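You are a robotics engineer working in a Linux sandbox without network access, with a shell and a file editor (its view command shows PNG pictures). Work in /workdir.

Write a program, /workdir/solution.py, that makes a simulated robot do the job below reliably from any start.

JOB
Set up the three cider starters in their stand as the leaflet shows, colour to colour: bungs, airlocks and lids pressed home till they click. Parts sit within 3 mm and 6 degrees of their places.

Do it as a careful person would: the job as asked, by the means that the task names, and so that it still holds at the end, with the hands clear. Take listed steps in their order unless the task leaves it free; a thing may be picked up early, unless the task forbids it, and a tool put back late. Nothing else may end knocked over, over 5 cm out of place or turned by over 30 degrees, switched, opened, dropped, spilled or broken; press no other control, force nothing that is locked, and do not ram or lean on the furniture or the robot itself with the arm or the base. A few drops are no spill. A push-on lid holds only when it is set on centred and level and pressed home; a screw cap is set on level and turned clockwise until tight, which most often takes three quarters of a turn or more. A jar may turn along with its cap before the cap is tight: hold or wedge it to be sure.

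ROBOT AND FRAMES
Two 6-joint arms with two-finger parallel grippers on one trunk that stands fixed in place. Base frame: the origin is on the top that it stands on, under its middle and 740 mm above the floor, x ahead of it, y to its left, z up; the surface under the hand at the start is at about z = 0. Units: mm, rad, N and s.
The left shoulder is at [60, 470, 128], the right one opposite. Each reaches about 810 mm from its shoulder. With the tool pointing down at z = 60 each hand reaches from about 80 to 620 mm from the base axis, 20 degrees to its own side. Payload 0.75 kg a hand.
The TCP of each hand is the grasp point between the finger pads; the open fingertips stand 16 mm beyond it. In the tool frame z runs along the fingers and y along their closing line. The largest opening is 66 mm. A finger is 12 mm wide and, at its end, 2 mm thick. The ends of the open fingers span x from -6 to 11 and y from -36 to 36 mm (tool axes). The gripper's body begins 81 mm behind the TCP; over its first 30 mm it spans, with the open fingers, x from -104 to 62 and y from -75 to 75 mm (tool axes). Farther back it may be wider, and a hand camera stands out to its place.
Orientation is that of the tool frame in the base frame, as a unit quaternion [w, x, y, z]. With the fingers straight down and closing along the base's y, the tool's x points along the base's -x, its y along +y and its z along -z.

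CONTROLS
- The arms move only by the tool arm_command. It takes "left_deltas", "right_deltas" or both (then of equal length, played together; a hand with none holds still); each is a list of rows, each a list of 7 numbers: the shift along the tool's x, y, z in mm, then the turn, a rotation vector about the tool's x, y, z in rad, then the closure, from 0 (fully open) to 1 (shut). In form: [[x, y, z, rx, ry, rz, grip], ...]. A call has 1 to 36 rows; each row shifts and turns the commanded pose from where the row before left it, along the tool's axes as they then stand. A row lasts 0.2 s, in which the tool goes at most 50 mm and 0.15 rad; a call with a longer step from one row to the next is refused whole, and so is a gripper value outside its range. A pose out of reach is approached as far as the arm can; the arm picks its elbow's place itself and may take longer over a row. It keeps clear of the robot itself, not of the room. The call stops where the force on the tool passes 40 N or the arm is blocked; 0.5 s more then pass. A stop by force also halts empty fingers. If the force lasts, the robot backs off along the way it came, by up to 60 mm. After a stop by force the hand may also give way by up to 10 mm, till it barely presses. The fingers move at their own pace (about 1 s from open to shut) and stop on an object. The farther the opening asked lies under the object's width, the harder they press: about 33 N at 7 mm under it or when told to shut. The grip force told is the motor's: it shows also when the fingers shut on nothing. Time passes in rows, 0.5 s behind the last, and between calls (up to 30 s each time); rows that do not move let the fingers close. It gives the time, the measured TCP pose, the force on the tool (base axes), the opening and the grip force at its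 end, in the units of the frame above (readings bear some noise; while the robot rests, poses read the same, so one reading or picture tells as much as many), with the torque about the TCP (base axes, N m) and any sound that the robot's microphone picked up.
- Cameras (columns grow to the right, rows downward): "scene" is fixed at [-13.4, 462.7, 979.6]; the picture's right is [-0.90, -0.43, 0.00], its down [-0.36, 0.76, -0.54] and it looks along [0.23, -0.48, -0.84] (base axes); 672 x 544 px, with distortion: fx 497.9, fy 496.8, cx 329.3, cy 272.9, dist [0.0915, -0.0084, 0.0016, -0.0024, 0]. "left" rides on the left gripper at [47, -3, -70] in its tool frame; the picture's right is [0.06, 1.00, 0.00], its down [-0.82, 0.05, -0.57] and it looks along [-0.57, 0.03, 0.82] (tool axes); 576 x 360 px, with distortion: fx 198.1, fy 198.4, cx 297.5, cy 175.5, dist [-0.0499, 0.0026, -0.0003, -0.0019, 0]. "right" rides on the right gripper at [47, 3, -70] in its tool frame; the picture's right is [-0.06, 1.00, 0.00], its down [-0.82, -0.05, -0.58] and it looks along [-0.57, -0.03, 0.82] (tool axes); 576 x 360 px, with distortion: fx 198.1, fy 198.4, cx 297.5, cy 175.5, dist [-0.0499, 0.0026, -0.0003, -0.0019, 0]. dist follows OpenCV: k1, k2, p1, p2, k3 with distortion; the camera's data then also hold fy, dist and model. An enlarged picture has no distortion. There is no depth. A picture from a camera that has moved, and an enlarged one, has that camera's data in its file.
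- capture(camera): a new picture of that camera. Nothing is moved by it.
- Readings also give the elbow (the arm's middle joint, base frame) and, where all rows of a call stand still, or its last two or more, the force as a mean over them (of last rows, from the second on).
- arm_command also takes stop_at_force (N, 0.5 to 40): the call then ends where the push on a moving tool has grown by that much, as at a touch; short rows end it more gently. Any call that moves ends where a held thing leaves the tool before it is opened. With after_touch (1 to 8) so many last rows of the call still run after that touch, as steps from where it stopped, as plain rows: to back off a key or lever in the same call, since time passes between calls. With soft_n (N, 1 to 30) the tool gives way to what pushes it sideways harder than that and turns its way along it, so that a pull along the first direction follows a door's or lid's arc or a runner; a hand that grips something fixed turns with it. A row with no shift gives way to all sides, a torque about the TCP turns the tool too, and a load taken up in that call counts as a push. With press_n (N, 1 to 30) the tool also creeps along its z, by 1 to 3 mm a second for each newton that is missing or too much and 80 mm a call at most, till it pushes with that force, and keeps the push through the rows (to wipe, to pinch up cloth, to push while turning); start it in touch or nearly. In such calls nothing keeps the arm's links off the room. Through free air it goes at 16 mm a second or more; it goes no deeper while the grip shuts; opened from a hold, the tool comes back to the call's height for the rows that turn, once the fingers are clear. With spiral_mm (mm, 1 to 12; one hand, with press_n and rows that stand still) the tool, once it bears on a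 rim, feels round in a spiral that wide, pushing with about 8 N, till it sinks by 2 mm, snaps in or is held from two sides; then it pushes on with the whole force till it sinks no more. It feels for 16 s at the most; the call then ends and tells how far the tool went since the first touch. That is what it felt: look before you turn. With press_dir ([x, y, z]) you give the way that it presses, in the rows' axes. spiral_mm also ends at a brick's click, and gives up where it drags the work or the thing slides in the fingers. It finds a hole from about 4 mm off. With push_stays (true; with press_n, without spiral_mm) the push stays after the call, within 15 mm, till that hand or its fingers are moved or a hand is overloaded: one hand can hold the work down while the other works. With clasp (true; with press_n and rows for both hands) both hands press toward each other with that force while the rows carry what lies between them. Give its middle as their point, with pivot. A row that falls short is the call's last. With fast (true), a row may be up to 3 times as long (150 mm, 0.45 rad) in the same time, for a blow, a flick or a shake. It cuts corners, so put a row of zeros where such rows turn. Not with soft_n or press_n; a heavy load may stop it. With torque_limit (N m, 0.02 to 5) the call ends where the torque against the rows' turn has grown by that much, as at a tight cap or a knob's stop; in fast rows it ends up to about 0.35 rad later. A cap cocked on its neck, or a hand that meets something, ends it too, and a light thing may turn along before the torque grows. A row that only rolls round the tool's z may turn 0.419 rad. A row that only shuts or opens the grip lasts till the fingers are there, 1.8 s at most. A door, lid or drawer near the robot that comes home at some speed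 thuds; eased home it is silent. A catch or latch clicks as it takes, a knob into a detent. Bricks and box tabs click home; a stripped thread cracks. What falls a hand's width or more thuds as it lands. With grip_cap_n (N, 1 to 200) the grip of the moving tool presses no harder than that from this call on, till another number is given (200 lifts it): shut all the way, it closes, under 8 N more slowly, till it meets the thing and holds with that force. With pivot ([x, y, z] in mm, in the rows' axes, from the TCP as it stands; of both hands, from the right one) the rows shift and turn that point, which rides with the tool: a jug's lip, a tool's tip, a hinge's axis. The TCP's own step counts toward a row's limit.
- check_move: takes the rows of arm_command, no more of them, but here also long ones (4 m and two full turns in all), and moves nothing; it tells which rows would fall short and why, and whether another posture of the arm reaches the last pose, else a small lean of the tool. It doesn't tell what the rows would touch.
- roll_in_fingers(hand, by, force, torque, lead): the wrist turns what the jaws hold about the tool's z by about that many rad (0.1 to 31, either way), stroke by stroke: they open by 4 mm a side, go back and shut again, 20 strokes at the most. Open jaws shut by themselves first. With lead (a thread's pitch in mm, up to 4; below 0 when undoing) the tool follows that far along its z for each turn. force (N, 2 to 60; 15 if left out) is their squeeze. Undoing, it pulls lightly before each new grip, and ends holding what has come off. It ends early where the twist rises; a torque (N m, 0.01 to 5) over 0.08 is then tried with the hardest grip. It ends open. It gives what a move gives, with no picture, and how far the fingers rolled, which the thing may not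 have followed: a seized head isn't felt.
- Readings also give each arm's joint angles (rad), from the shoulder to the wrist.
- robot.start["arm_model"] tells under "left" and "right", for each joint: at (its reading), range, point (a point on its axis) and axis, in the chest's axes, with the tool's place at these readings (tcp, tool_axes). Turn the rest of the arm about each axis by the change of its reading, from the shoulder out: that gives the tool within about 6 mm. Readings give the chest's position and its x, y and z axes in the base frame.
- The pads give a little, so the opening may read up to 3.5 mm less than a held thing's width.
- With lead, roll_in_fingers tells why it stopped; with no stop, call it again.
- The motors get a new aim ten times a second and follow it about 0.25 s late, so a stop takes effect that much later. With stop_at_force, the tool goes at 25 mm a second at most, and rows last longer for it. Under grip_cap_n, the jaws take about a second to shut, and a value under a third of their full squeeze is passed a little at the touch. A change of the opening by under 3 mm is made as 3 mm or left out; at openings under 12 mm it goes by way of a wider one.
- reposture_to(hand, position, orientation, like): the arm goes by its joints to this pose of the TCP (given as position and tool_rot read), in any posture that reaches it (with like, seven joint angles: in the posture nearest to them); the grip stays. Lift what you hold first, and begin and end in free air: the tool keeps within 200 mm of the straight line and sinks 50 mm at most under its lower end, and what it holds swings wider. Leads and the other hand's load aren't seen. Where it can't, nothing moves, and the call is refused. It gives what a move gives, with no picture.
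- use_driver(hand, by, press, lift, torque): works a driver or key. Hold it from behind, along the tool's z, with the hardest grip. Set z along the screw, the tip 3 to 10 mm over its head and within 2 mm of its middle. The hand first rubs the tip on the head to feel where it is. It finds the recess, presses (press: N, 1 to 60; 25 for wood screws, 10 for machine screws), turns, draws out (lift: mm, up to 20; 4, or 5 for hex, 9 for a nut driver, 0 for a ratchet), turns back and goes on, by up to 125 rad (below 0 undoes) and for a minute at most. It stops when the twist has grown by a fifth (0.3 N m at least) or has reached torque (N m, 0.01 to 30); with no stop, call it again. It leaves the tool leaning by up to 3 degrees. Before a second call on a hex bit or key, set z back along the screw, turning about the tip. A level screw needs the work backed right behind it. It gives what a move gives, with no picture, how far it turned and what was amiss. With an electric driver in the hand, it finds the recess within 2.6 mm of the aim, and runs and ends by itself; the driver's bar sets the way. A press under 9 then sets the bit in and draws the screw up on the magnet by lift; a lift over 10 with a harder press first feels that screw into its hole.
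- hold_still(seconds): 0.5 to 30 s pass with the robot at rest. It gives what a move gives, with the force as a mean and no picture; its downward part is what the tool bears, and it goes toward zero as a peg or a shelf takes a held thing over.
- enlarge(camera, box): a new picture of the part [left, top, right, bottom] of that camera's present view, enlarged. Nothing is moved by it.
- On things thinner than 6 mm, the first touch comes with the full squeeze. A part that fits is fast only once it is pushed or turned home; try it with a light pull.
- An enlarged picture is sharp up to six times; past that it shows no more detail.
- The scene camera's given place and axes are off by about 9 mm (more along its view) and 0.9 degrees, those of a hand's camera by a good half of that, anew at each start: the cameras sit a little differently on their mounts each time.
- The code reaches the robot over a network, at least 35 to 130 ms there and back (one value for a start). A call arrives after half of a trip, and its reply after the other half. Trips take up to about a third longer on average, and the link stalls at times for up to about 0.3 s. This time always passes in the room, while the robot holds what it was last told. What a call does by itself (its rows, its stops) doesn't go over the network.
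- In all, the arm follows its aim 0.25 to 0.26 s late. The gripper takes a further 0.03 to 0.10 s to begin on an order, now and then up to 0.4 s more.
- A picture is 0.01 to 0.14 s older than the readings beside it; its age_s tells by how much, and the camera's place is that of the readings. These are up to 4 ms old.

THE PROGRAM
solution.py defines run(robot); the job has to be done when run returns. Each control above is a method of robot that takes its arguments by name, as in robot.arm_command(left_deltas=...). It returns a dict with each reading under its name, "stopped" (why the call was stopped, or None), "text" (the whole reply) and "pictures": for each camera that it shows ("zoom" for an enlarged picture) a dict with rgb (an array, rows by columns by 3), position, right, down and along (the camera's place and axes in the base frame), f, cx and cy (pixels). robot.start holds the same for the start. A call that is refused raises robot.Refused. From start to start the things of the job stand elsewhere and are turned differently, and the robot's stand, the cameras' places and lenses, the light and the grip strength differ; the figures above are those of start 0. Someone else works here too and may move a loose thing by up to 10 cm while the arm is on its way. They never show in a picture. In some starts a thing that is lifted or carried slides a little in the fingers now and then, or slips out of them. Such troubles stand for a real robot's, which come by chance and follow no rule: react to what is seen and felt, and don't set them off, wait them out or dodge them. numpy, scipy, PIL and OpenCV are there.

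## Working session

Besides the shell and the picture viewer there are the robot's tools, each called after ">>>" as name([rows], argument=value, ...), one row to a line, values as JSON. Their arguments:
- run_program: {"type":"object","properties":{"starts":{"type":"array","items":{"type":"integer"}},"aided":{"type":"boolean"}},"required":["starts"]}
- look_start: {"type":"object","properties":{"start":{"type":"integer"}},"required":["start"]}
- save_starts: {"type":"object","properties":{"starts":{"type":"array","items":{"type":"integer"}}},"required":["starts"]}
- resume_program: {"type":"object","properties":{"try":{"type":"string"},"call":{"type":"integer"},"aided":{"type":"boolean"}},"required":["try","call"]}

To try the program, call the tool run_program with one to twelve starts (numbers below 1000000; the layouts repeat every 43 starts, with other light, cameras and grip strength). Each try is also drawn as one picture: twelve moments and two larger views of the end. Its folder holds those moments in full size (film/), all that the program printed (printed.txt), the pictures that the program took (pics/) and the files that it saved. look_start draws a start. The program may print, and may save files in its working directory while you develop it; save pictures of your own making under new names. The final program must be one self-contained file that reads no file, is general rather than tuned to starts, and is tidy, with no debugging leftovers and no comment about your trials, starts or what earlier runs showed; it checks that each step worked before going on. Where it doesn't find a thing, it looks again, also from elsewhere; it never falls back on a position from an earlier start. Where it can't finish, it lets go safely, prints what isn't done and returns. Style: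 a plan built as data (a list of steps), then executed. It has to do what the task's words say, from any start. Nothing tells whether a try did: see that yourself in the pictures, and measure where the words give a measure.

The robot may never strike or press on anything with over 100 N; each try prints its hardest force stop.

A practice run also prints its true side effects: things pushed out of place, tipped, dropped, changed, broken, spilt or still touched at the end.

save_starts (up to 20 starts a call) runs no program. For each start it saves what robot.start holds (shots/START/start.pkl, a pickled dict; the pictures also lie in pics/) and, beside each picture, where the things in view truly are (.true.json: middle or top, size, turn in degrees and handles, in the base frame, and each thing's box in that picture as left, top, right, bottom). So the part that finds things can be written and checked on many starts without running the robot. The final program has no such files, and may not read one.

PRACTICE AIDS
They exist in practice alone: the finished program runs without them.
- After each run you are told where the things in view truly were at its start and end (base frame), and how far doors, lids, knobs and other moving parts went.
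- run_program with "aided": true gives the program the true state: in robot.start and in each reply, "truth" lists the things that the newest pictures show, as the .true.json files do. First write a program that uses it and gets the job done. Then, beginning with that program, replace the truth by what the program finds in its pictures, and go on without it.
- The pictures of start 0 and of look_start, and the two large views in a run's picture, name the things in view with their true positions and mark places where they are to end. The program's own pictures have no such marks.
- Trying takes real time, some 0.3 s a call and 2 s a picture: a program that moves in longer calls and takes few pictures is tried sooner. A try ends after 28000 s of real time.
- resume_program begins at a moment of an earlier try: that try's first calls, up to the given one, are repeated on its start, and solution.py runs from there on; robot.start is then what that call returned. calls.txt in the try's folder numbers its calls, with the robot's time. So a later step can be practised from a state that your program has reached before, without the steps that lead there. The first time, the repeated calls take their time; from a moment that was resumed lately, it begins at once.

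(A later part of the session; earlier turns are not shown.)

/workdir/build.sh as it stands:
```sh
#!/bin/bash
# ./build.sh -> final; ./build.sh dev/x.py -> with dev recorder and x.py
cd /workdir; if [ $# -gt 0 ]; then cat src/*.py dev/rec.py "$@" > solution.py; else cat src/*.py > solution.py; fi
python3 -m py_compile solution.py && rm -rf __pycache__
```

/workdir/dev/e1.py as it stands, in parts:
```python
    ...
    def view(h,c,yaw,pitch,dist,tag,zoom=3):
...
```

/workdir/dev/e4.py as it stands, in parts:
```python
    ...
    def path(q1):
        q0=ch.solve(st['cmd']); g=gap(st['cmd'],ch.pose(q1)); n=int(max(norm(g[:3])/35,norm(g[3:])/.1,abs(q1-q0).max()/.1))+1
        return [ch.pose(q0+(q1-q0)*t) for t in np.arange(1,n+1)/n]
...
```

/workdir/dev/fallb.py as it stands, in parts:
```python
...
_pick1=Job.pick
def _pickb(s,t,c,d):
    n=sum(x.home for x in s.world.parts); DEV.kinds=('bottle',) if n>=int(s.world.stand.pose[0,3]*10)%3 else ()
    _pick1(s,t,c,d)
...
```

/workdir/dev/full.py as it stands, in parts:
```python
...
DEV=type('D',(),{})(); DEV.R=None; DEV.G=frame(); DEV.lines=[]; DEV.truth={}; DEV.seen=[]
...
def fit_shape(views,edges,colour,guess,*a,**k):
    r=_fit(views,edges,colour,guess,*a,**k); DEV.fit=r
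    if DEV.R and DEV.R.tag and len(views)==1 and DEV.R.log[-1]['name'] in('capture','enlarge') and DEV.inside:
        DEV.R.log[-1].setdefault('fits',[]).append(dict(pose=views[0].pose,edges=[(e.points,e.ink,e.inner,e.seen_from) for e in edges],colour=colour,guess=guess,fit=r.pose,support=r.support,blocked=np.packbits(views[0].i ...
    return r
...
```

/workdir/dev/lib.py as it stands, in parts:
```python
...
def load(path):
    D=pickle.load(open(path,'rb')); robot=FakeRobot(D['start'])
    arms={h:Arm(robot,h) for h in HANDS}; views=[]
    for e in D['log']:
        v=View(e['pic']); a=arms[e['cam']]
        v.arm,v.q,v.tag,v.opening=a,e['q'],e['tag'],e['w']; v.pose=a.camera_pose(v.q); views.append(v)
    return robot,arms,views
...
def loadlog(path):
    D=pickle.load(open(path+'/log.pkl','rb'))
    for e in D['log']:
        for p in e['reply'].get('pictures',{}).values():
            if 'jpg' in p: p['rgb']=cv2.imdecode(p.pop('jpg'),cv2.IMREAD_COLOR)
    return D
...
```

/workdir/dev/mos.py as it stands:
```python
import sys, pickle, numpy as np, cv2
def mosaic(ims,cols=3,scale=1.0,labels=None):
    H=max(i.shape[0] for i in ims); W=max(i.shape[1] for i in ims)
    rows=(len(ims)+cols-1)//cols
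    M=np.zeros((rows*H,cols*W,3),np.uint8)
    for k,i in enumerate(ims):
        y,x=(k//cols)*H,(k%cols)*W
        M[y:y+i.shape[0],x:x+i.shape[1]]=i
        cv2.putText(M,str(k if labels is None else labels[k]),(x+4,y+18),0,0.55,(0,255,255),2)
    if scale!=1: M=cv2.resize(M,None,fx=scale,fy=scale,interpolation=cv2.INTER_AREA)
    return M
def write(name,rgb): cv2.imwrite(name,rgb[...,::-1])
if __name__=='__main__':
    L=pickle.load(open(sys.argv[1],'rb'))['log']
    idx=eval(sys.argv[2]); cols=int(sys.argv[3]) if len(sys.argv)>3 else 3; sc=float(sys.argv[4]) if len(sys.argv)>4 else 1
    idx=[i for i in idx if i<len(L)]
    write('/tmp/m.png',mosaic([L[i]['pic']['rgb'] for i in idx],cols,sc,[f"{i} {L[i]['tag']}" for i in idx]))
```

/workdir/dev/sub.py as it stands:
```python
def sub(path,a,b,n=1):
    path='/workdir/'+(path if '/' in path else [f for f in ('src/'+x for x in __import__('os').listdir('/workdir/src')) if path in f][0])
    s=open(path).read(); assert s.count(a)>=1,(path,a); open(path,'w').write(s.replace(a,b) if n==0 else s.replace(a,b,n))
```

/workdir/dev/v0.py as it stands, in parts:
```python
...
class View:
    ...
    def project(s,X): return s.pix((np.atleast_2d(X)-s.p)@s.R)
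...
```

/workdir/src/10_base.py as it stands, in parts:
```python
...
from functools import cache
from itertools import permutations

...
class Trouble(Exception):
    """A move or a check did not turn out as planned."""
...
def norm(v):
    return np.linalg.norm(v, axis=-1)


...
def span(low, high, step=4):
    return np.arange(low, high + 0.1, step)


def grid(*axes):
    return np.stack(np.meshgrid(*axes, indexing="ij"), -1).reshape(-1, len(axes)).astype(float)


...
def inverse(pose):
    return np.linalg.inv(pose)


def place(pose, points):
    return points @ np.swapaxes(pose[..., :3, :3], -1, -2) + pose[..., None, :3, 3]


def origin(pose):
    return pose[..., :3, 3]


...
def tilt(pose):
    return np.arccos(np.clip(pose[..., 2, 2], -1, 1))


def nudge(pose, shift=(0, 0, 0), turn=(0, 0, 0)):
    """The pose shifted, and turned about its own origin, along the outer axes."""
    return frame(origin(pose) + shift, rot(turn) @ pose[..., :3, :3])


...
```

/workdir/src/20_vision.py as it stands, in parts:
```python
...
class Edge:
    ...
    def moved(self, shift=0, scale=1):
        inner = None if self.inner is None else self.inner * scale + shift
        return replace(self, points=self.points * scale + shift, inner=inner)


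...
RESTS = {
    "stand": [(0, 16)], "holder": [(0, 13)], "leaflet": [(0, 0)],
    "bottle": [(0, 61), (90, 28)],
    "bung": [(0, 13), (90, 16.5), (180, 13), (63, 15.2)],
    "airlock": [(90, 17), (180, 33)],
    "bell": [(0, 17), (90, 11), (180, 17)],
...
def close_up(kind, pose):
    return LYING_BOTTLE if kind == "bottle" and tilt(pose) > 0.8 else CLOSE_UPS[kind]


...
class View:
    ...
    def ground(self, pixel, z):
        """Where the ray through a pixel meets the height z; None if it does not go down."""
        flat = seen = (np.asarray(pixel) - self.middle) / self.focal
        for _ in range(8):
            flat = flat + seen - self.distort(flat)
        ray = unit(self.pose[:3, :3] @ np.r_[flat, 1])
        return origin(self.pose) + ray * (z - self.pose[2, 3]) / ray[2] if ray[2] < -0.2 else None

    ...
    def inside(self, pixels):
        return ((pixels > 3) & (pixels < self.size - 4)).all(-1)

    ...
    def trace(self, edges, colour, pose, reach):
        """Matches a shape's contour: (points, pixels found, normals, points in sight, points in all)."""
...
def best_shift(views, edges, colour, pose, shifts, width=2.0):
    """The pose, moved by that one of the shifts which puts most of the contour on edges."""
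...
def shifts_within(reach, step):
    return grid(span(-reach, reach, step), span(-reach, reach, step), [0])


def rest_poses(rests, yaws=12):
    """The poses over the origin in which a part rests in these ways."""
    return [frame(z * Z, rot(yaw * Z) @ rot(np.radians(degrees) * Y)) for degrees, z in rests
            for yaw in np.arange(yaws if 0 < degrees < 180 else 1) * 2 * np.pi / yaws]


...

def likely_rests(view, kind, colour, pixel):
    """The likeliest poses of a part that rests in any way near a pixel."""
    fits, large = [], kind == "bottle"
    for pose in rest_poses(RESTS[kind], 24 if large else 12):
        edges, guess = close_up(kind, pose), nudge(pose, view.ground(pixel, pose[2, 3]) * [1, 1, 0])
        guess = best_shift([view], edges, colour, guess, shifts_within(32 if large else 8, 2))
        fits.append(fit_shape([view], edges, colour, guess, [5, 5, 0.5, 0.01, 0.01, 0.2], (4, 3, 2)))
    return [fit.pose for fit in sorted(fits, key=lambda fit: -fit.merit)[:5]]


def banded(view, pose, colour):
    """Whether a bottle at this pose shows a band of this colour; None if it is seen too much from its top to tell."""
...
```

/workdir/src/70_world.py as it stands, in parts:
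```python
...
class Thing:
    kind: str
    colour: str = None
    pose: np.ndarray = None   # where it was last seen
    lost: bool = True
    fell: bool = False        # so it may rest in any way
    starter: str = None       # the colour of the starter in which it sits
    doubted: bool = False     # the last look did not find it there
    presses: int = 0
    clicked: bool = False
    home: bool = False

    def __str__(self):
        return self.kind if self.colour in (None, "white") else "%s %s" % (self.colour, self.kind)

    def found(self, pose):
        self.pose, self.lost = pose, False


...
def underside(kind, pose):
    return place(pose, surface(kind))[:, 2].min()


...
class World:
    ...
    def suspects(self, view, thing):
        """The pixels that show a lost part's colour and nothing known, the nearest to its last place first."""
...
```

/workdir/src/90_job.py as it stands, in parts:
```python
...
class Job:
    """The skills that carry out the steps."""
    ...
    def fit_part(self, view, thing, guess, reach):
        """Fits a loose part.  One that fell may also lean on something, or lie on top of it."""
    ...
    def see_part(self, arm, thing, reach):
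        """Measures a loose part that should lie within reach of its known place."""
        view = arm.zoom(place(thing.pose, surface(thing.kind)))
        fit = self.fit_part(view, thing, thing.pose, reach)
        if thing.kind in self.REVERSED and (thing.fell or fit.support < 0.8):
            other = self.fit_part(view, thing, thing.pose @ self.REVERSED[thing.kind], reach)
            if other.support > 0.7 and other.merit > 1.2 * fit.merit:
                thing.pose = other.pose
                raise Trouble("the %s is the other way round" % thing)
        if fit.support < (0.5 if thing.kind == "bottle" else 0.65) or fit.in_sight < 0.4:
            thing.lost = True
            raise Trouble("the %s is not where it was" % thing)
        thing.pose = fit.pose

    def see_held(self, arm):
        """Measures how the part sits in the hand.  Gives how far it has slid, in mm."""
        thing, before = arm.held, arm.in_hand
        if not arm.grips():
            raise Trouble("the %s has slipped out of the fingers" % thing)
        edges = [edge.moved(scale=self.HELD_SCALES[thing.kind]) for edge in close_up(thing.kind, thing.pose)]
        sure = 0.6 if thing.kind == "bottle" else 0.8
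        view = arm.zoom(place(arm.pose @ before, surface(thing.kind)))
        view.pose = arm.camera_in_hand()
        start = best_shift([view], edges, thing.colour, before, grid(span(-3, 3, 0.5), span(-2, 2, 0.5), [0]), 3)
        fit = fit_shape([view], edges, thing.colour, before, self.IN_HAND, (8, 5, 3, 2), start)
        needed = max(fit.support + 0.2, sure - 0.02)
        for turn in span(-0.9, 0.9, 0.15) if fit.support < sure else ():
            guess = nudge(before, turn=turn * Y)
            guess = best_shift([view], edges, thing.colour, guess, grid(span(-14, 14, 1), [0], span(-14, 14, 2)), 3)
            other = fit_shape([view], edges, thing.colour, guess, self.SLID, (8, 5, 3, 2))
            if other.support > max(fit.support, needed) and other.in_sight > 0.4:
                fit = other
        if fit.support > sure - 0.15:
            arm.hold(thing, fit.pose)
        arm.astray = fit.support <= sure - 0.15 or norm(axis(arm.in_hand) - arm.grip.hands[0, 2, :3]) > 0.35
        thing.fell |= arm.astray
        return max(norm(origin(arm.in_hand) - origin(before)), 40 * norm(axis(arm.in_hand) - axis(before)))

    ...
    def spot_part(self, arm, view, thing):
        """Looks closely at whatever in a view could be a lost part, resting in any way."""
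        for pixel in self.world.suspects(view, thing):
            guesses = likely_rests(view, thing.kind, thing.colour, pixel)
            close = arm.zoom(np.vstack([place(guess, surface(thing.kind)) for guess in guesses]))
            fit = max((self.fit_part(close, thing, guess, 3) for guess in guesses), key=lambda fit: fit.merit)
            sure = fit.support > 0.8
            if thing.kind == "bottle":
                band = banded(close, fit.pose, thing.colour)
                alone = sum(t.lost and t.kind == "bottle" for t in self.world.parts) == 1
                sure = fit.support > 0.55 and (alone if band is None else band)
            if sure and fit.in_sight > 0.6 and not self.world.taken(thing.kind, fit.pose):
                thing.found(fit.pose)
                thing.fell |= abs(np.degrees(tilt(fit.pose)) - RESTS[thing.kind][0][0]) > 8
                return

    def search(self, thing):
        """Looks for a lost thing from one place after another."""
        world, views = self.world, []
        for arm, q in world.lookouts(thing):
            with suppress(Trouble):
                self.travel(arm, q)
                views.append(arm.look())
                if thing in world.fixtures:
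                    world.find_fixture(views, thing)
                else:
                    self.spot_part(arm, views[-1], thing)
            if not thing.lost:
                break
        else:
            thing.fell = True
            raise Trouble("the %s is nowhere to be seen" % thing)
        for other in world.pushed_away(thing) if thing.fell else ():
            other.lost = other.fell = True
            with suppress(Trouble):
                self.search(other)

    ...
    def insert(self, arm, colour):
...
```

```bash
cd /workdir && cat > /tmp/sp.py <<'E'
import re,glob,collections,numpy as np
S=collections.defaultdict(list)
for f in glob.glob('/workdir/runs/02[0-6]_*/trace.txt'):
    for l in open(f):
        m=re.search(r'see_part (?:\w+ )?(\w+) sup ([\d.]+)/([\d.]+) moved.*est-true \[(.*?)\] tilt (\d+)/(\d+)',l)
        if not m: continue
        e=np.array(m[4].split(),float); good=np.linalg.norm(e)<(9 if m[1]=='bottle' else 6) and abs(int(m[5])-int(m[6]))<12
        S[m[1],good].append((float(m[2]),f[14:26],l[:4].strip(),round(float(np.linalg.norm(e)))))
for k in sorted(S):
    v=sorted(S[k],reverse=not k[1]); print(k,len(v),[(a,d) for a,b,c,d in v[:9]])
E
python3 /tmp/sp.py
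```

```text
('airlock', np.False_) 9 [(0.68, 19), (0.67, 19), (0.57, 11), (0.36, 31), (0.19, 15), (0.0, 76), (0.0, 60), (0.0, 64), (0.0, 80)]
('airlock', True) 453 [(0.73, 1), (0.74, 1), (0.79, 1), (0.8, 1), (0.81, 1), (0.82, 1), (0.82, 1), (0.83, 0), (0.85, 1)]
('bell', np.False_) 27 [(1.0, 2), (0.98, 2), (0.73, 4), (0.67, 5), (0.67, 4), (0.67, 5), (0.66, 5), (0.64, 5), (0.64, 4)]
('bell', True) 454 [(0.54, 1), (0.61, 1), (0.65, 1), (0.74, 1), (0.74, 1), (0.75, 1), (0.76, 1), (0.76, 1), (0.76, 1)]
('bottle', np.False_) 4 [(0.35, 12), (0.3, 37), (0.23, 46), (0.19, 48)]
('bottle', True) 558 [(0.41, 3), (0.46, 9), (0.48, 4), (0.48, 1), (0.48, 7), (0.5, 8), (0.53, 4), (0.54, 2), (0.54, 2)]
('bung', np.False_) 9 [(0.61, 4), (0.61, 3), (0.29, 6), (0.09, 15), (0.07, 22), (0.0, 100), (0.0, 97), (0.0, 74), (0.0, 47)]
('bung', True) 452 [(0.91, 1), (0.91, 1), (0.96, 1), (0.96, 1), (0.97, 1), (0.98, 1), (0.98, 1), (0.98, 2), (0.99, 1)]
('lid', np.False_) 1 [(0.0, 84)]
('lid', True) 379 [(0.38, 2), (0.55, 2), (0.56, 1), (0.59, 2), (0.6, 2), (0.62, 1), (0.63, 1), (0.63, 1), (0.63, 0)]
```

```bash
cd /workdir && export OMP_NUM_THREADS=1 OPENBLAS_NUM_THREADS=1 && python3 - <<'E'
exec(open('/workdir/dev/sub.py').read())
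sub('vision','''def likely_rests(view, kind, colour, pixel):
    """The likeliest poses of a part that rests in any way near a pixel."""
    fits, large = [], kind == "bottle"
    for pose in rest_poses(RESTS[kind], 24 if large else 12):
        edges, guess = close_up(kind, pose), nudge(pose, view.ground(pixel, pose[2, 3]) * [1, 1, 0])
        guess = best_shift([view], edges, colour, guess, shifts_within(32 if large else 8, 2))
        fits.append(fit_shape([view], edges, colour, guess, [5, 5, 0.5, 0.01, 0.01, 0.2], (4, 3, 2)))
''','''def likely_rests(view, kind, colour, pixel, leaning):
    """The likeliest poses of a part near a pixel: resting on the table in any way, or leaning on something."""
    fits, large = [], kind == "bottle"
    poses, spread = rest_poses(RESTS[kind], 24 if large else 12), [5, 5, 0.5, 0.01, 0.01, 0.2]
    if leaning:
        poses = [nudge(pose, -underside(kind, pose) * Z) for pose in rest_poses(grid([30, 60, 120, 150], [0]))]
        spread = [5, 5, 1, 0.15, 0.15, 0.15]
    for pose in poses:
        edges, guess = close_up(kind, pose), nudge(pose, view.ground(pixel, pose[2, 3]) * [1, 1, 0])
        guess = best_shift([view], edges, colour, guess, shifts_within(32 if large else 8, 2))
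        fits.append(fit_shape([view], edges, colour, guess, spread, (4, 3, 2)))
''')
sub('world','''    fell: bool = False        # so it may rest in any way
''','''    fell: bool = False        # so it may rest in any way
    elusive: bool = False     # a search has missed it, so it may lean on something
''')
sub('job','''        for pixel in self.world.suspects(view, thing):
            guesses = likely_rests(view, thing.kind, thing.colour, pixel)
''','''        for leaning, pixel in product((False, True)[:1 + thing.elusive], self.world.suspects(view, thing)):
            guesses = likely_rests(view, thing.kind, thing.colour, pixel, leaning)
''')
sub('job','''                sure = fit.support > 0.55 and (alone if band is None else band)''','''                sure = fit.support > (0.65 if leaning else 0.55) and (alone if band is None else band)''')
sub('job','''            thing.fell = True
            raise Trouble("the %s is nowhere to be seen" % thing)''','''            thing.fell = thing.elusive = True
            raise Trouble("the %s is nowhere to be seen" % thing)''')
sub('base','from itertools import permutations','from itertools import permutations, product')
sub('job','''        if fit.support < (0.5 if thing.kind == "bottle" else 0.65) or fit.in_sight < 0.4:''','''        if fit.support < {"bottle": 0.42, "lid": 0.5}.get(thing.kind, 0.65) or fit.in_sight < 0.4:''')
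sub('job','''        for turn in span(-0.9, 0.9, 0.15) if fit.support < sure else ():''','''        by_body = arm.grip.width > 50    # then too little of a bottle shows to tell a large slide
        for turn in span(-0.9, 0.9, 0.15) if fit.support < sure and not by_body else ():''')
E
cat > /tmp/lean.py <<'E'
import sys; sys.path.insert(0,'/workdir/dev')
from lib import *
D=loadlog('/workdir/runs/026_start97'); L=D['log']; G=D['G']
true=place(inverse(G),np.array([[444,214,65.]]))[0]
def V(e):
    f=e['fits'][0]; v=View(list(e['reply']['pictures'].values())[0],f['light']); v.pose=f['pose']
    v.ink['blocked']=255*np.unpackbits(f['blocked']).reshape(v.rgb.shape[:2]); v.lenient=v.enlarged; return v
th=Thing('bottle','red',fell=True)
for i in range(160,440):
    e=L[i]
    if e['name']!='capture' or not e.get('fits') or L[i+1]['name']!='enlarge' or 'red' not in L[i+1]['tag']: continue
    wide,close=V(e),V(L[i+1])
    if not close.inside(close.project(true[None]))[0]: continue
    g=e['fits'][0]['guess']; pixel=wide.project(origin(g)[None])[0]
    t0=time.time(); gs=likely_rests(wide,'bottle','red',pixel,True)
    o=max((Job.fit_part(Job,close,th,g,3) for g in gs),key=lambda f:f.merit)
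    if o.support>.55: print(i,'sup %.2f in %.2f'%(o.support,o.in_sight),(origin(o.pose)-true).round(1),'tilt %.0f'%np.degrees(tilt(o.pose)),'under %.0f'%underside('bottle',o.pose),banded(close,o.pose,'red'),'%.1fs'%(time.time()-t0))
    else: print(i,end=' ')
E
python3 /tmp/lean.py | cut -c1-200
```

```text
163 sup 0.69 in 0.39 [-2.3  0.7 15.3] tilt 35 under 14 True 2.0s
167 172 176 180 sup 0.68 in 1.00 [ 0.1  0.2 -0.2] tilt 35 under -1 True 2.0s
184 188 sup 0.86 in 1.00 [ 1.9 -1.4 -1.2] tilt 36 under -2 None 1.9s
192 196 201 210 216 223 228 sup 0.60 in 1.00 [-1.7  2.   0.5] tilt 33 under -1 None 2.2s
232 240 sup 0.56 in 0.59 [-1.4 -1.7  0.2] tilt 31 under -1 None 1.9s
245 sup 0.64 in 1.00 [-2.6  0.   0.4] tilt 31 under -1 False 3.8s
257 sup 0.69 in 1.00 [ 2.1 -0.6  0.2] tilt 35 under -1 False 4.6s
261 267 271 sup 0.64 in 1.00 [-2.   0.2 -0.4] tilt 35 under -2 True 4.9s
276 285 sup 0.64 in 0.29 [ 11.9 -12.6   1.2] tilt 36 under 1 False 1.8s
293 sup 0.71 in 1.00 [-1.1  0.9 -1. ] tilt 35 under -2 True 2.2s
297 301 sup 0.60 in 1.00 [-1.8 -0.3 -0.3] tilt 34 under -1 True 2.3s
308 317 sup 0.66 in 0.55 [-0.4  0.5  1.1] tilt 28 under -1 None 2.0s
322 327 337 sup 0.64 in 0.92 [-1.7 -0.8  1.7] tilt 35 under 1 True 1.8s
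345 354 sup 0.68 in 0.68 [-1.7  0.2  1.2] tilt 36 under 1 None 1.6s
369 376 sup 0.62 in 0.52 [11.6 -5.5  1. ] tilt 40 under 1 False 1.7s
381 388 393 sup 0.58 in 0.32 [-14.3  -5.6 -19. ] tilt 127 under -4 False 1.7s
398 404 414 sup 0.60 in 0.68 [-1.2 -0.2 -4.3] tilt 43 under -3 True 2.5s
425 
```

```bash
cd /workdir && python3 - <<'E'
exec(open('/workdir/dev/sub.py').read())
sub('job','''fit.support > (0.65 if leaning else 0.55) and''','''fit.support > 0.55 and''')
E
cat dev/fall.py dev/fallb.py; awk 'length>120' src/*.py; grep -h -B1 "RECOVER.*slipped\|RECOVER.*slid" runs/02[0-6]_*/trace.txt | grep RECOVER | cut -c1-90
```

```text
# ---- dev: the first part of each kind is dropped just after it is lifted
DEV.dropped=set(); DEV.inject=None; DEV.limit=22; DEV.tmax=3000
_pick0=Job.pick
def _pick(s,t,c,d):
    DEV.inject=s.world if d and t.kind not in DEV.dropped and t.kind in DEV.kinds else None
    try: _pick0(s,t,c,d)
    finally: DEV.inject=None
Job.pick=_pick; DEV.kinds=KINDS
_rise0=Arm.rise
def _rise(a):
    _rise0(a); w=DEV.inject
    if w and a.held:
        DEV.inject=None; DEV.dropped.add(a.held.kind); rng=np.random.default_rng(int(a.q.sum()*1e6)%2**31)
        for _ in range(20):
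            turn=rng.uniform(-.6,.6)*a.pose[:3,1]; p1=nudge(a.pose,0*X,turn); p2=nudge(p1,rng.choice([-30,30])*unit(a.pose[:3,0]*[1,1,0]))
            q=np.array([a.exact_joints(p,a.q) for p in (p1,p2)])
            if a.chain.room(q).min()>.1 and w.clearance(a,q,66).min()>12:
                a.follow(q[:1],.7); a.closure=max(0,1-(a.grip.width+14)/66); a.follow(q[1:],1.); break
        else: a.set_opening(min(66,a.grip.width+14))
        a.wait(); a.wait(); a.set_opening(0)
        raise Trouble('injected drop of the %s'%a.held)
Arm.rise=_rise

# ---- dev: only one bottle (any of the three) is dropped
DEV.kinds=('bottle',); DEV.limit=14
_pick1=Job.pick
def _pickb(s,t,c,d):
    n=sum(x.home for x in s.world.parts); DEV.kinds=('bottle',) if n>=int(s.world.stand.pose[0,3]*10)%3 else ()
    _pick1(s,t,c,d)
Job.pick=_pickb
1036 t1353 RECOVER the red lid slid in the fingers
 198 t 273 RECOVER the red bottle slid in the fingers
  90 t 156 RECOVER the bell slid in the fingers
  96 t 170 RECOVER the bell slid in the fingers
 548 t 611 RECOVER the bell slid in the fingers
 802 t1027 RECOVER the bell slid in the fingers
 816 t1012 RECOVER the bell slid in the fingers
 797 t1010 RECOVER the bell slid in the fingers
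 710 t 787 RECOVER the bell slid in the fingers
 851 t 982 RECOVER the red lid slid in the fingers
 738 t 858 RECOVER the bell slid in the fingers
 518 t 576 RECOVER the red airlock slid in the fingers
 262 t 360 RECOVER the green bottle slid in the fingers
 452 t 780 RECOVER the green bottle slid in the fingers
```

```bash
cd /workdir && export OMP_NUM_THREADS=1 OPENBLAS_NUM_THREADS=1 && python3 - <<'E'
import pickle
D=pickle.load(open('/workdir/runs/026_start97/log.pkl','rb')); p=D['start']['left_position']; print(p)
open('/workdir/dev/fallc.py','w').write('''
# ---- dev: bottles only; each bottle is dropped once (start 97: as in run 026)
PLAN=PLAN[:3]; DEV.limit=20; DEV.tmax=1300; DEV.done=set()
def _pickc(s,t,c,d):
    if norm(np.array(DEV.R.start['left_position'])-%r)<.3: return _pickb(s,t,c,d)
    DEV.kinds=('bottle',); DEV.dropped=set() if t not in DEV.done else {'bottle'}
    try: _pick1(s,t,c,d)
    finally:
        if DEV.dropped: DEV.done.add(t)
Job.pick=_pickc
'''%list(map(float,p)))
E
./build.sh dev/full.py dev/fall.py dev/fallb.py dev/fallc.py && cp -r src old/src_027; du -sh runs; df -h /workdir | tail -1
```

```text
[313.9, 277.5, 282.6]
3.5G	runs
/dev/vda        252G  5.3G   76G   7% /
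```

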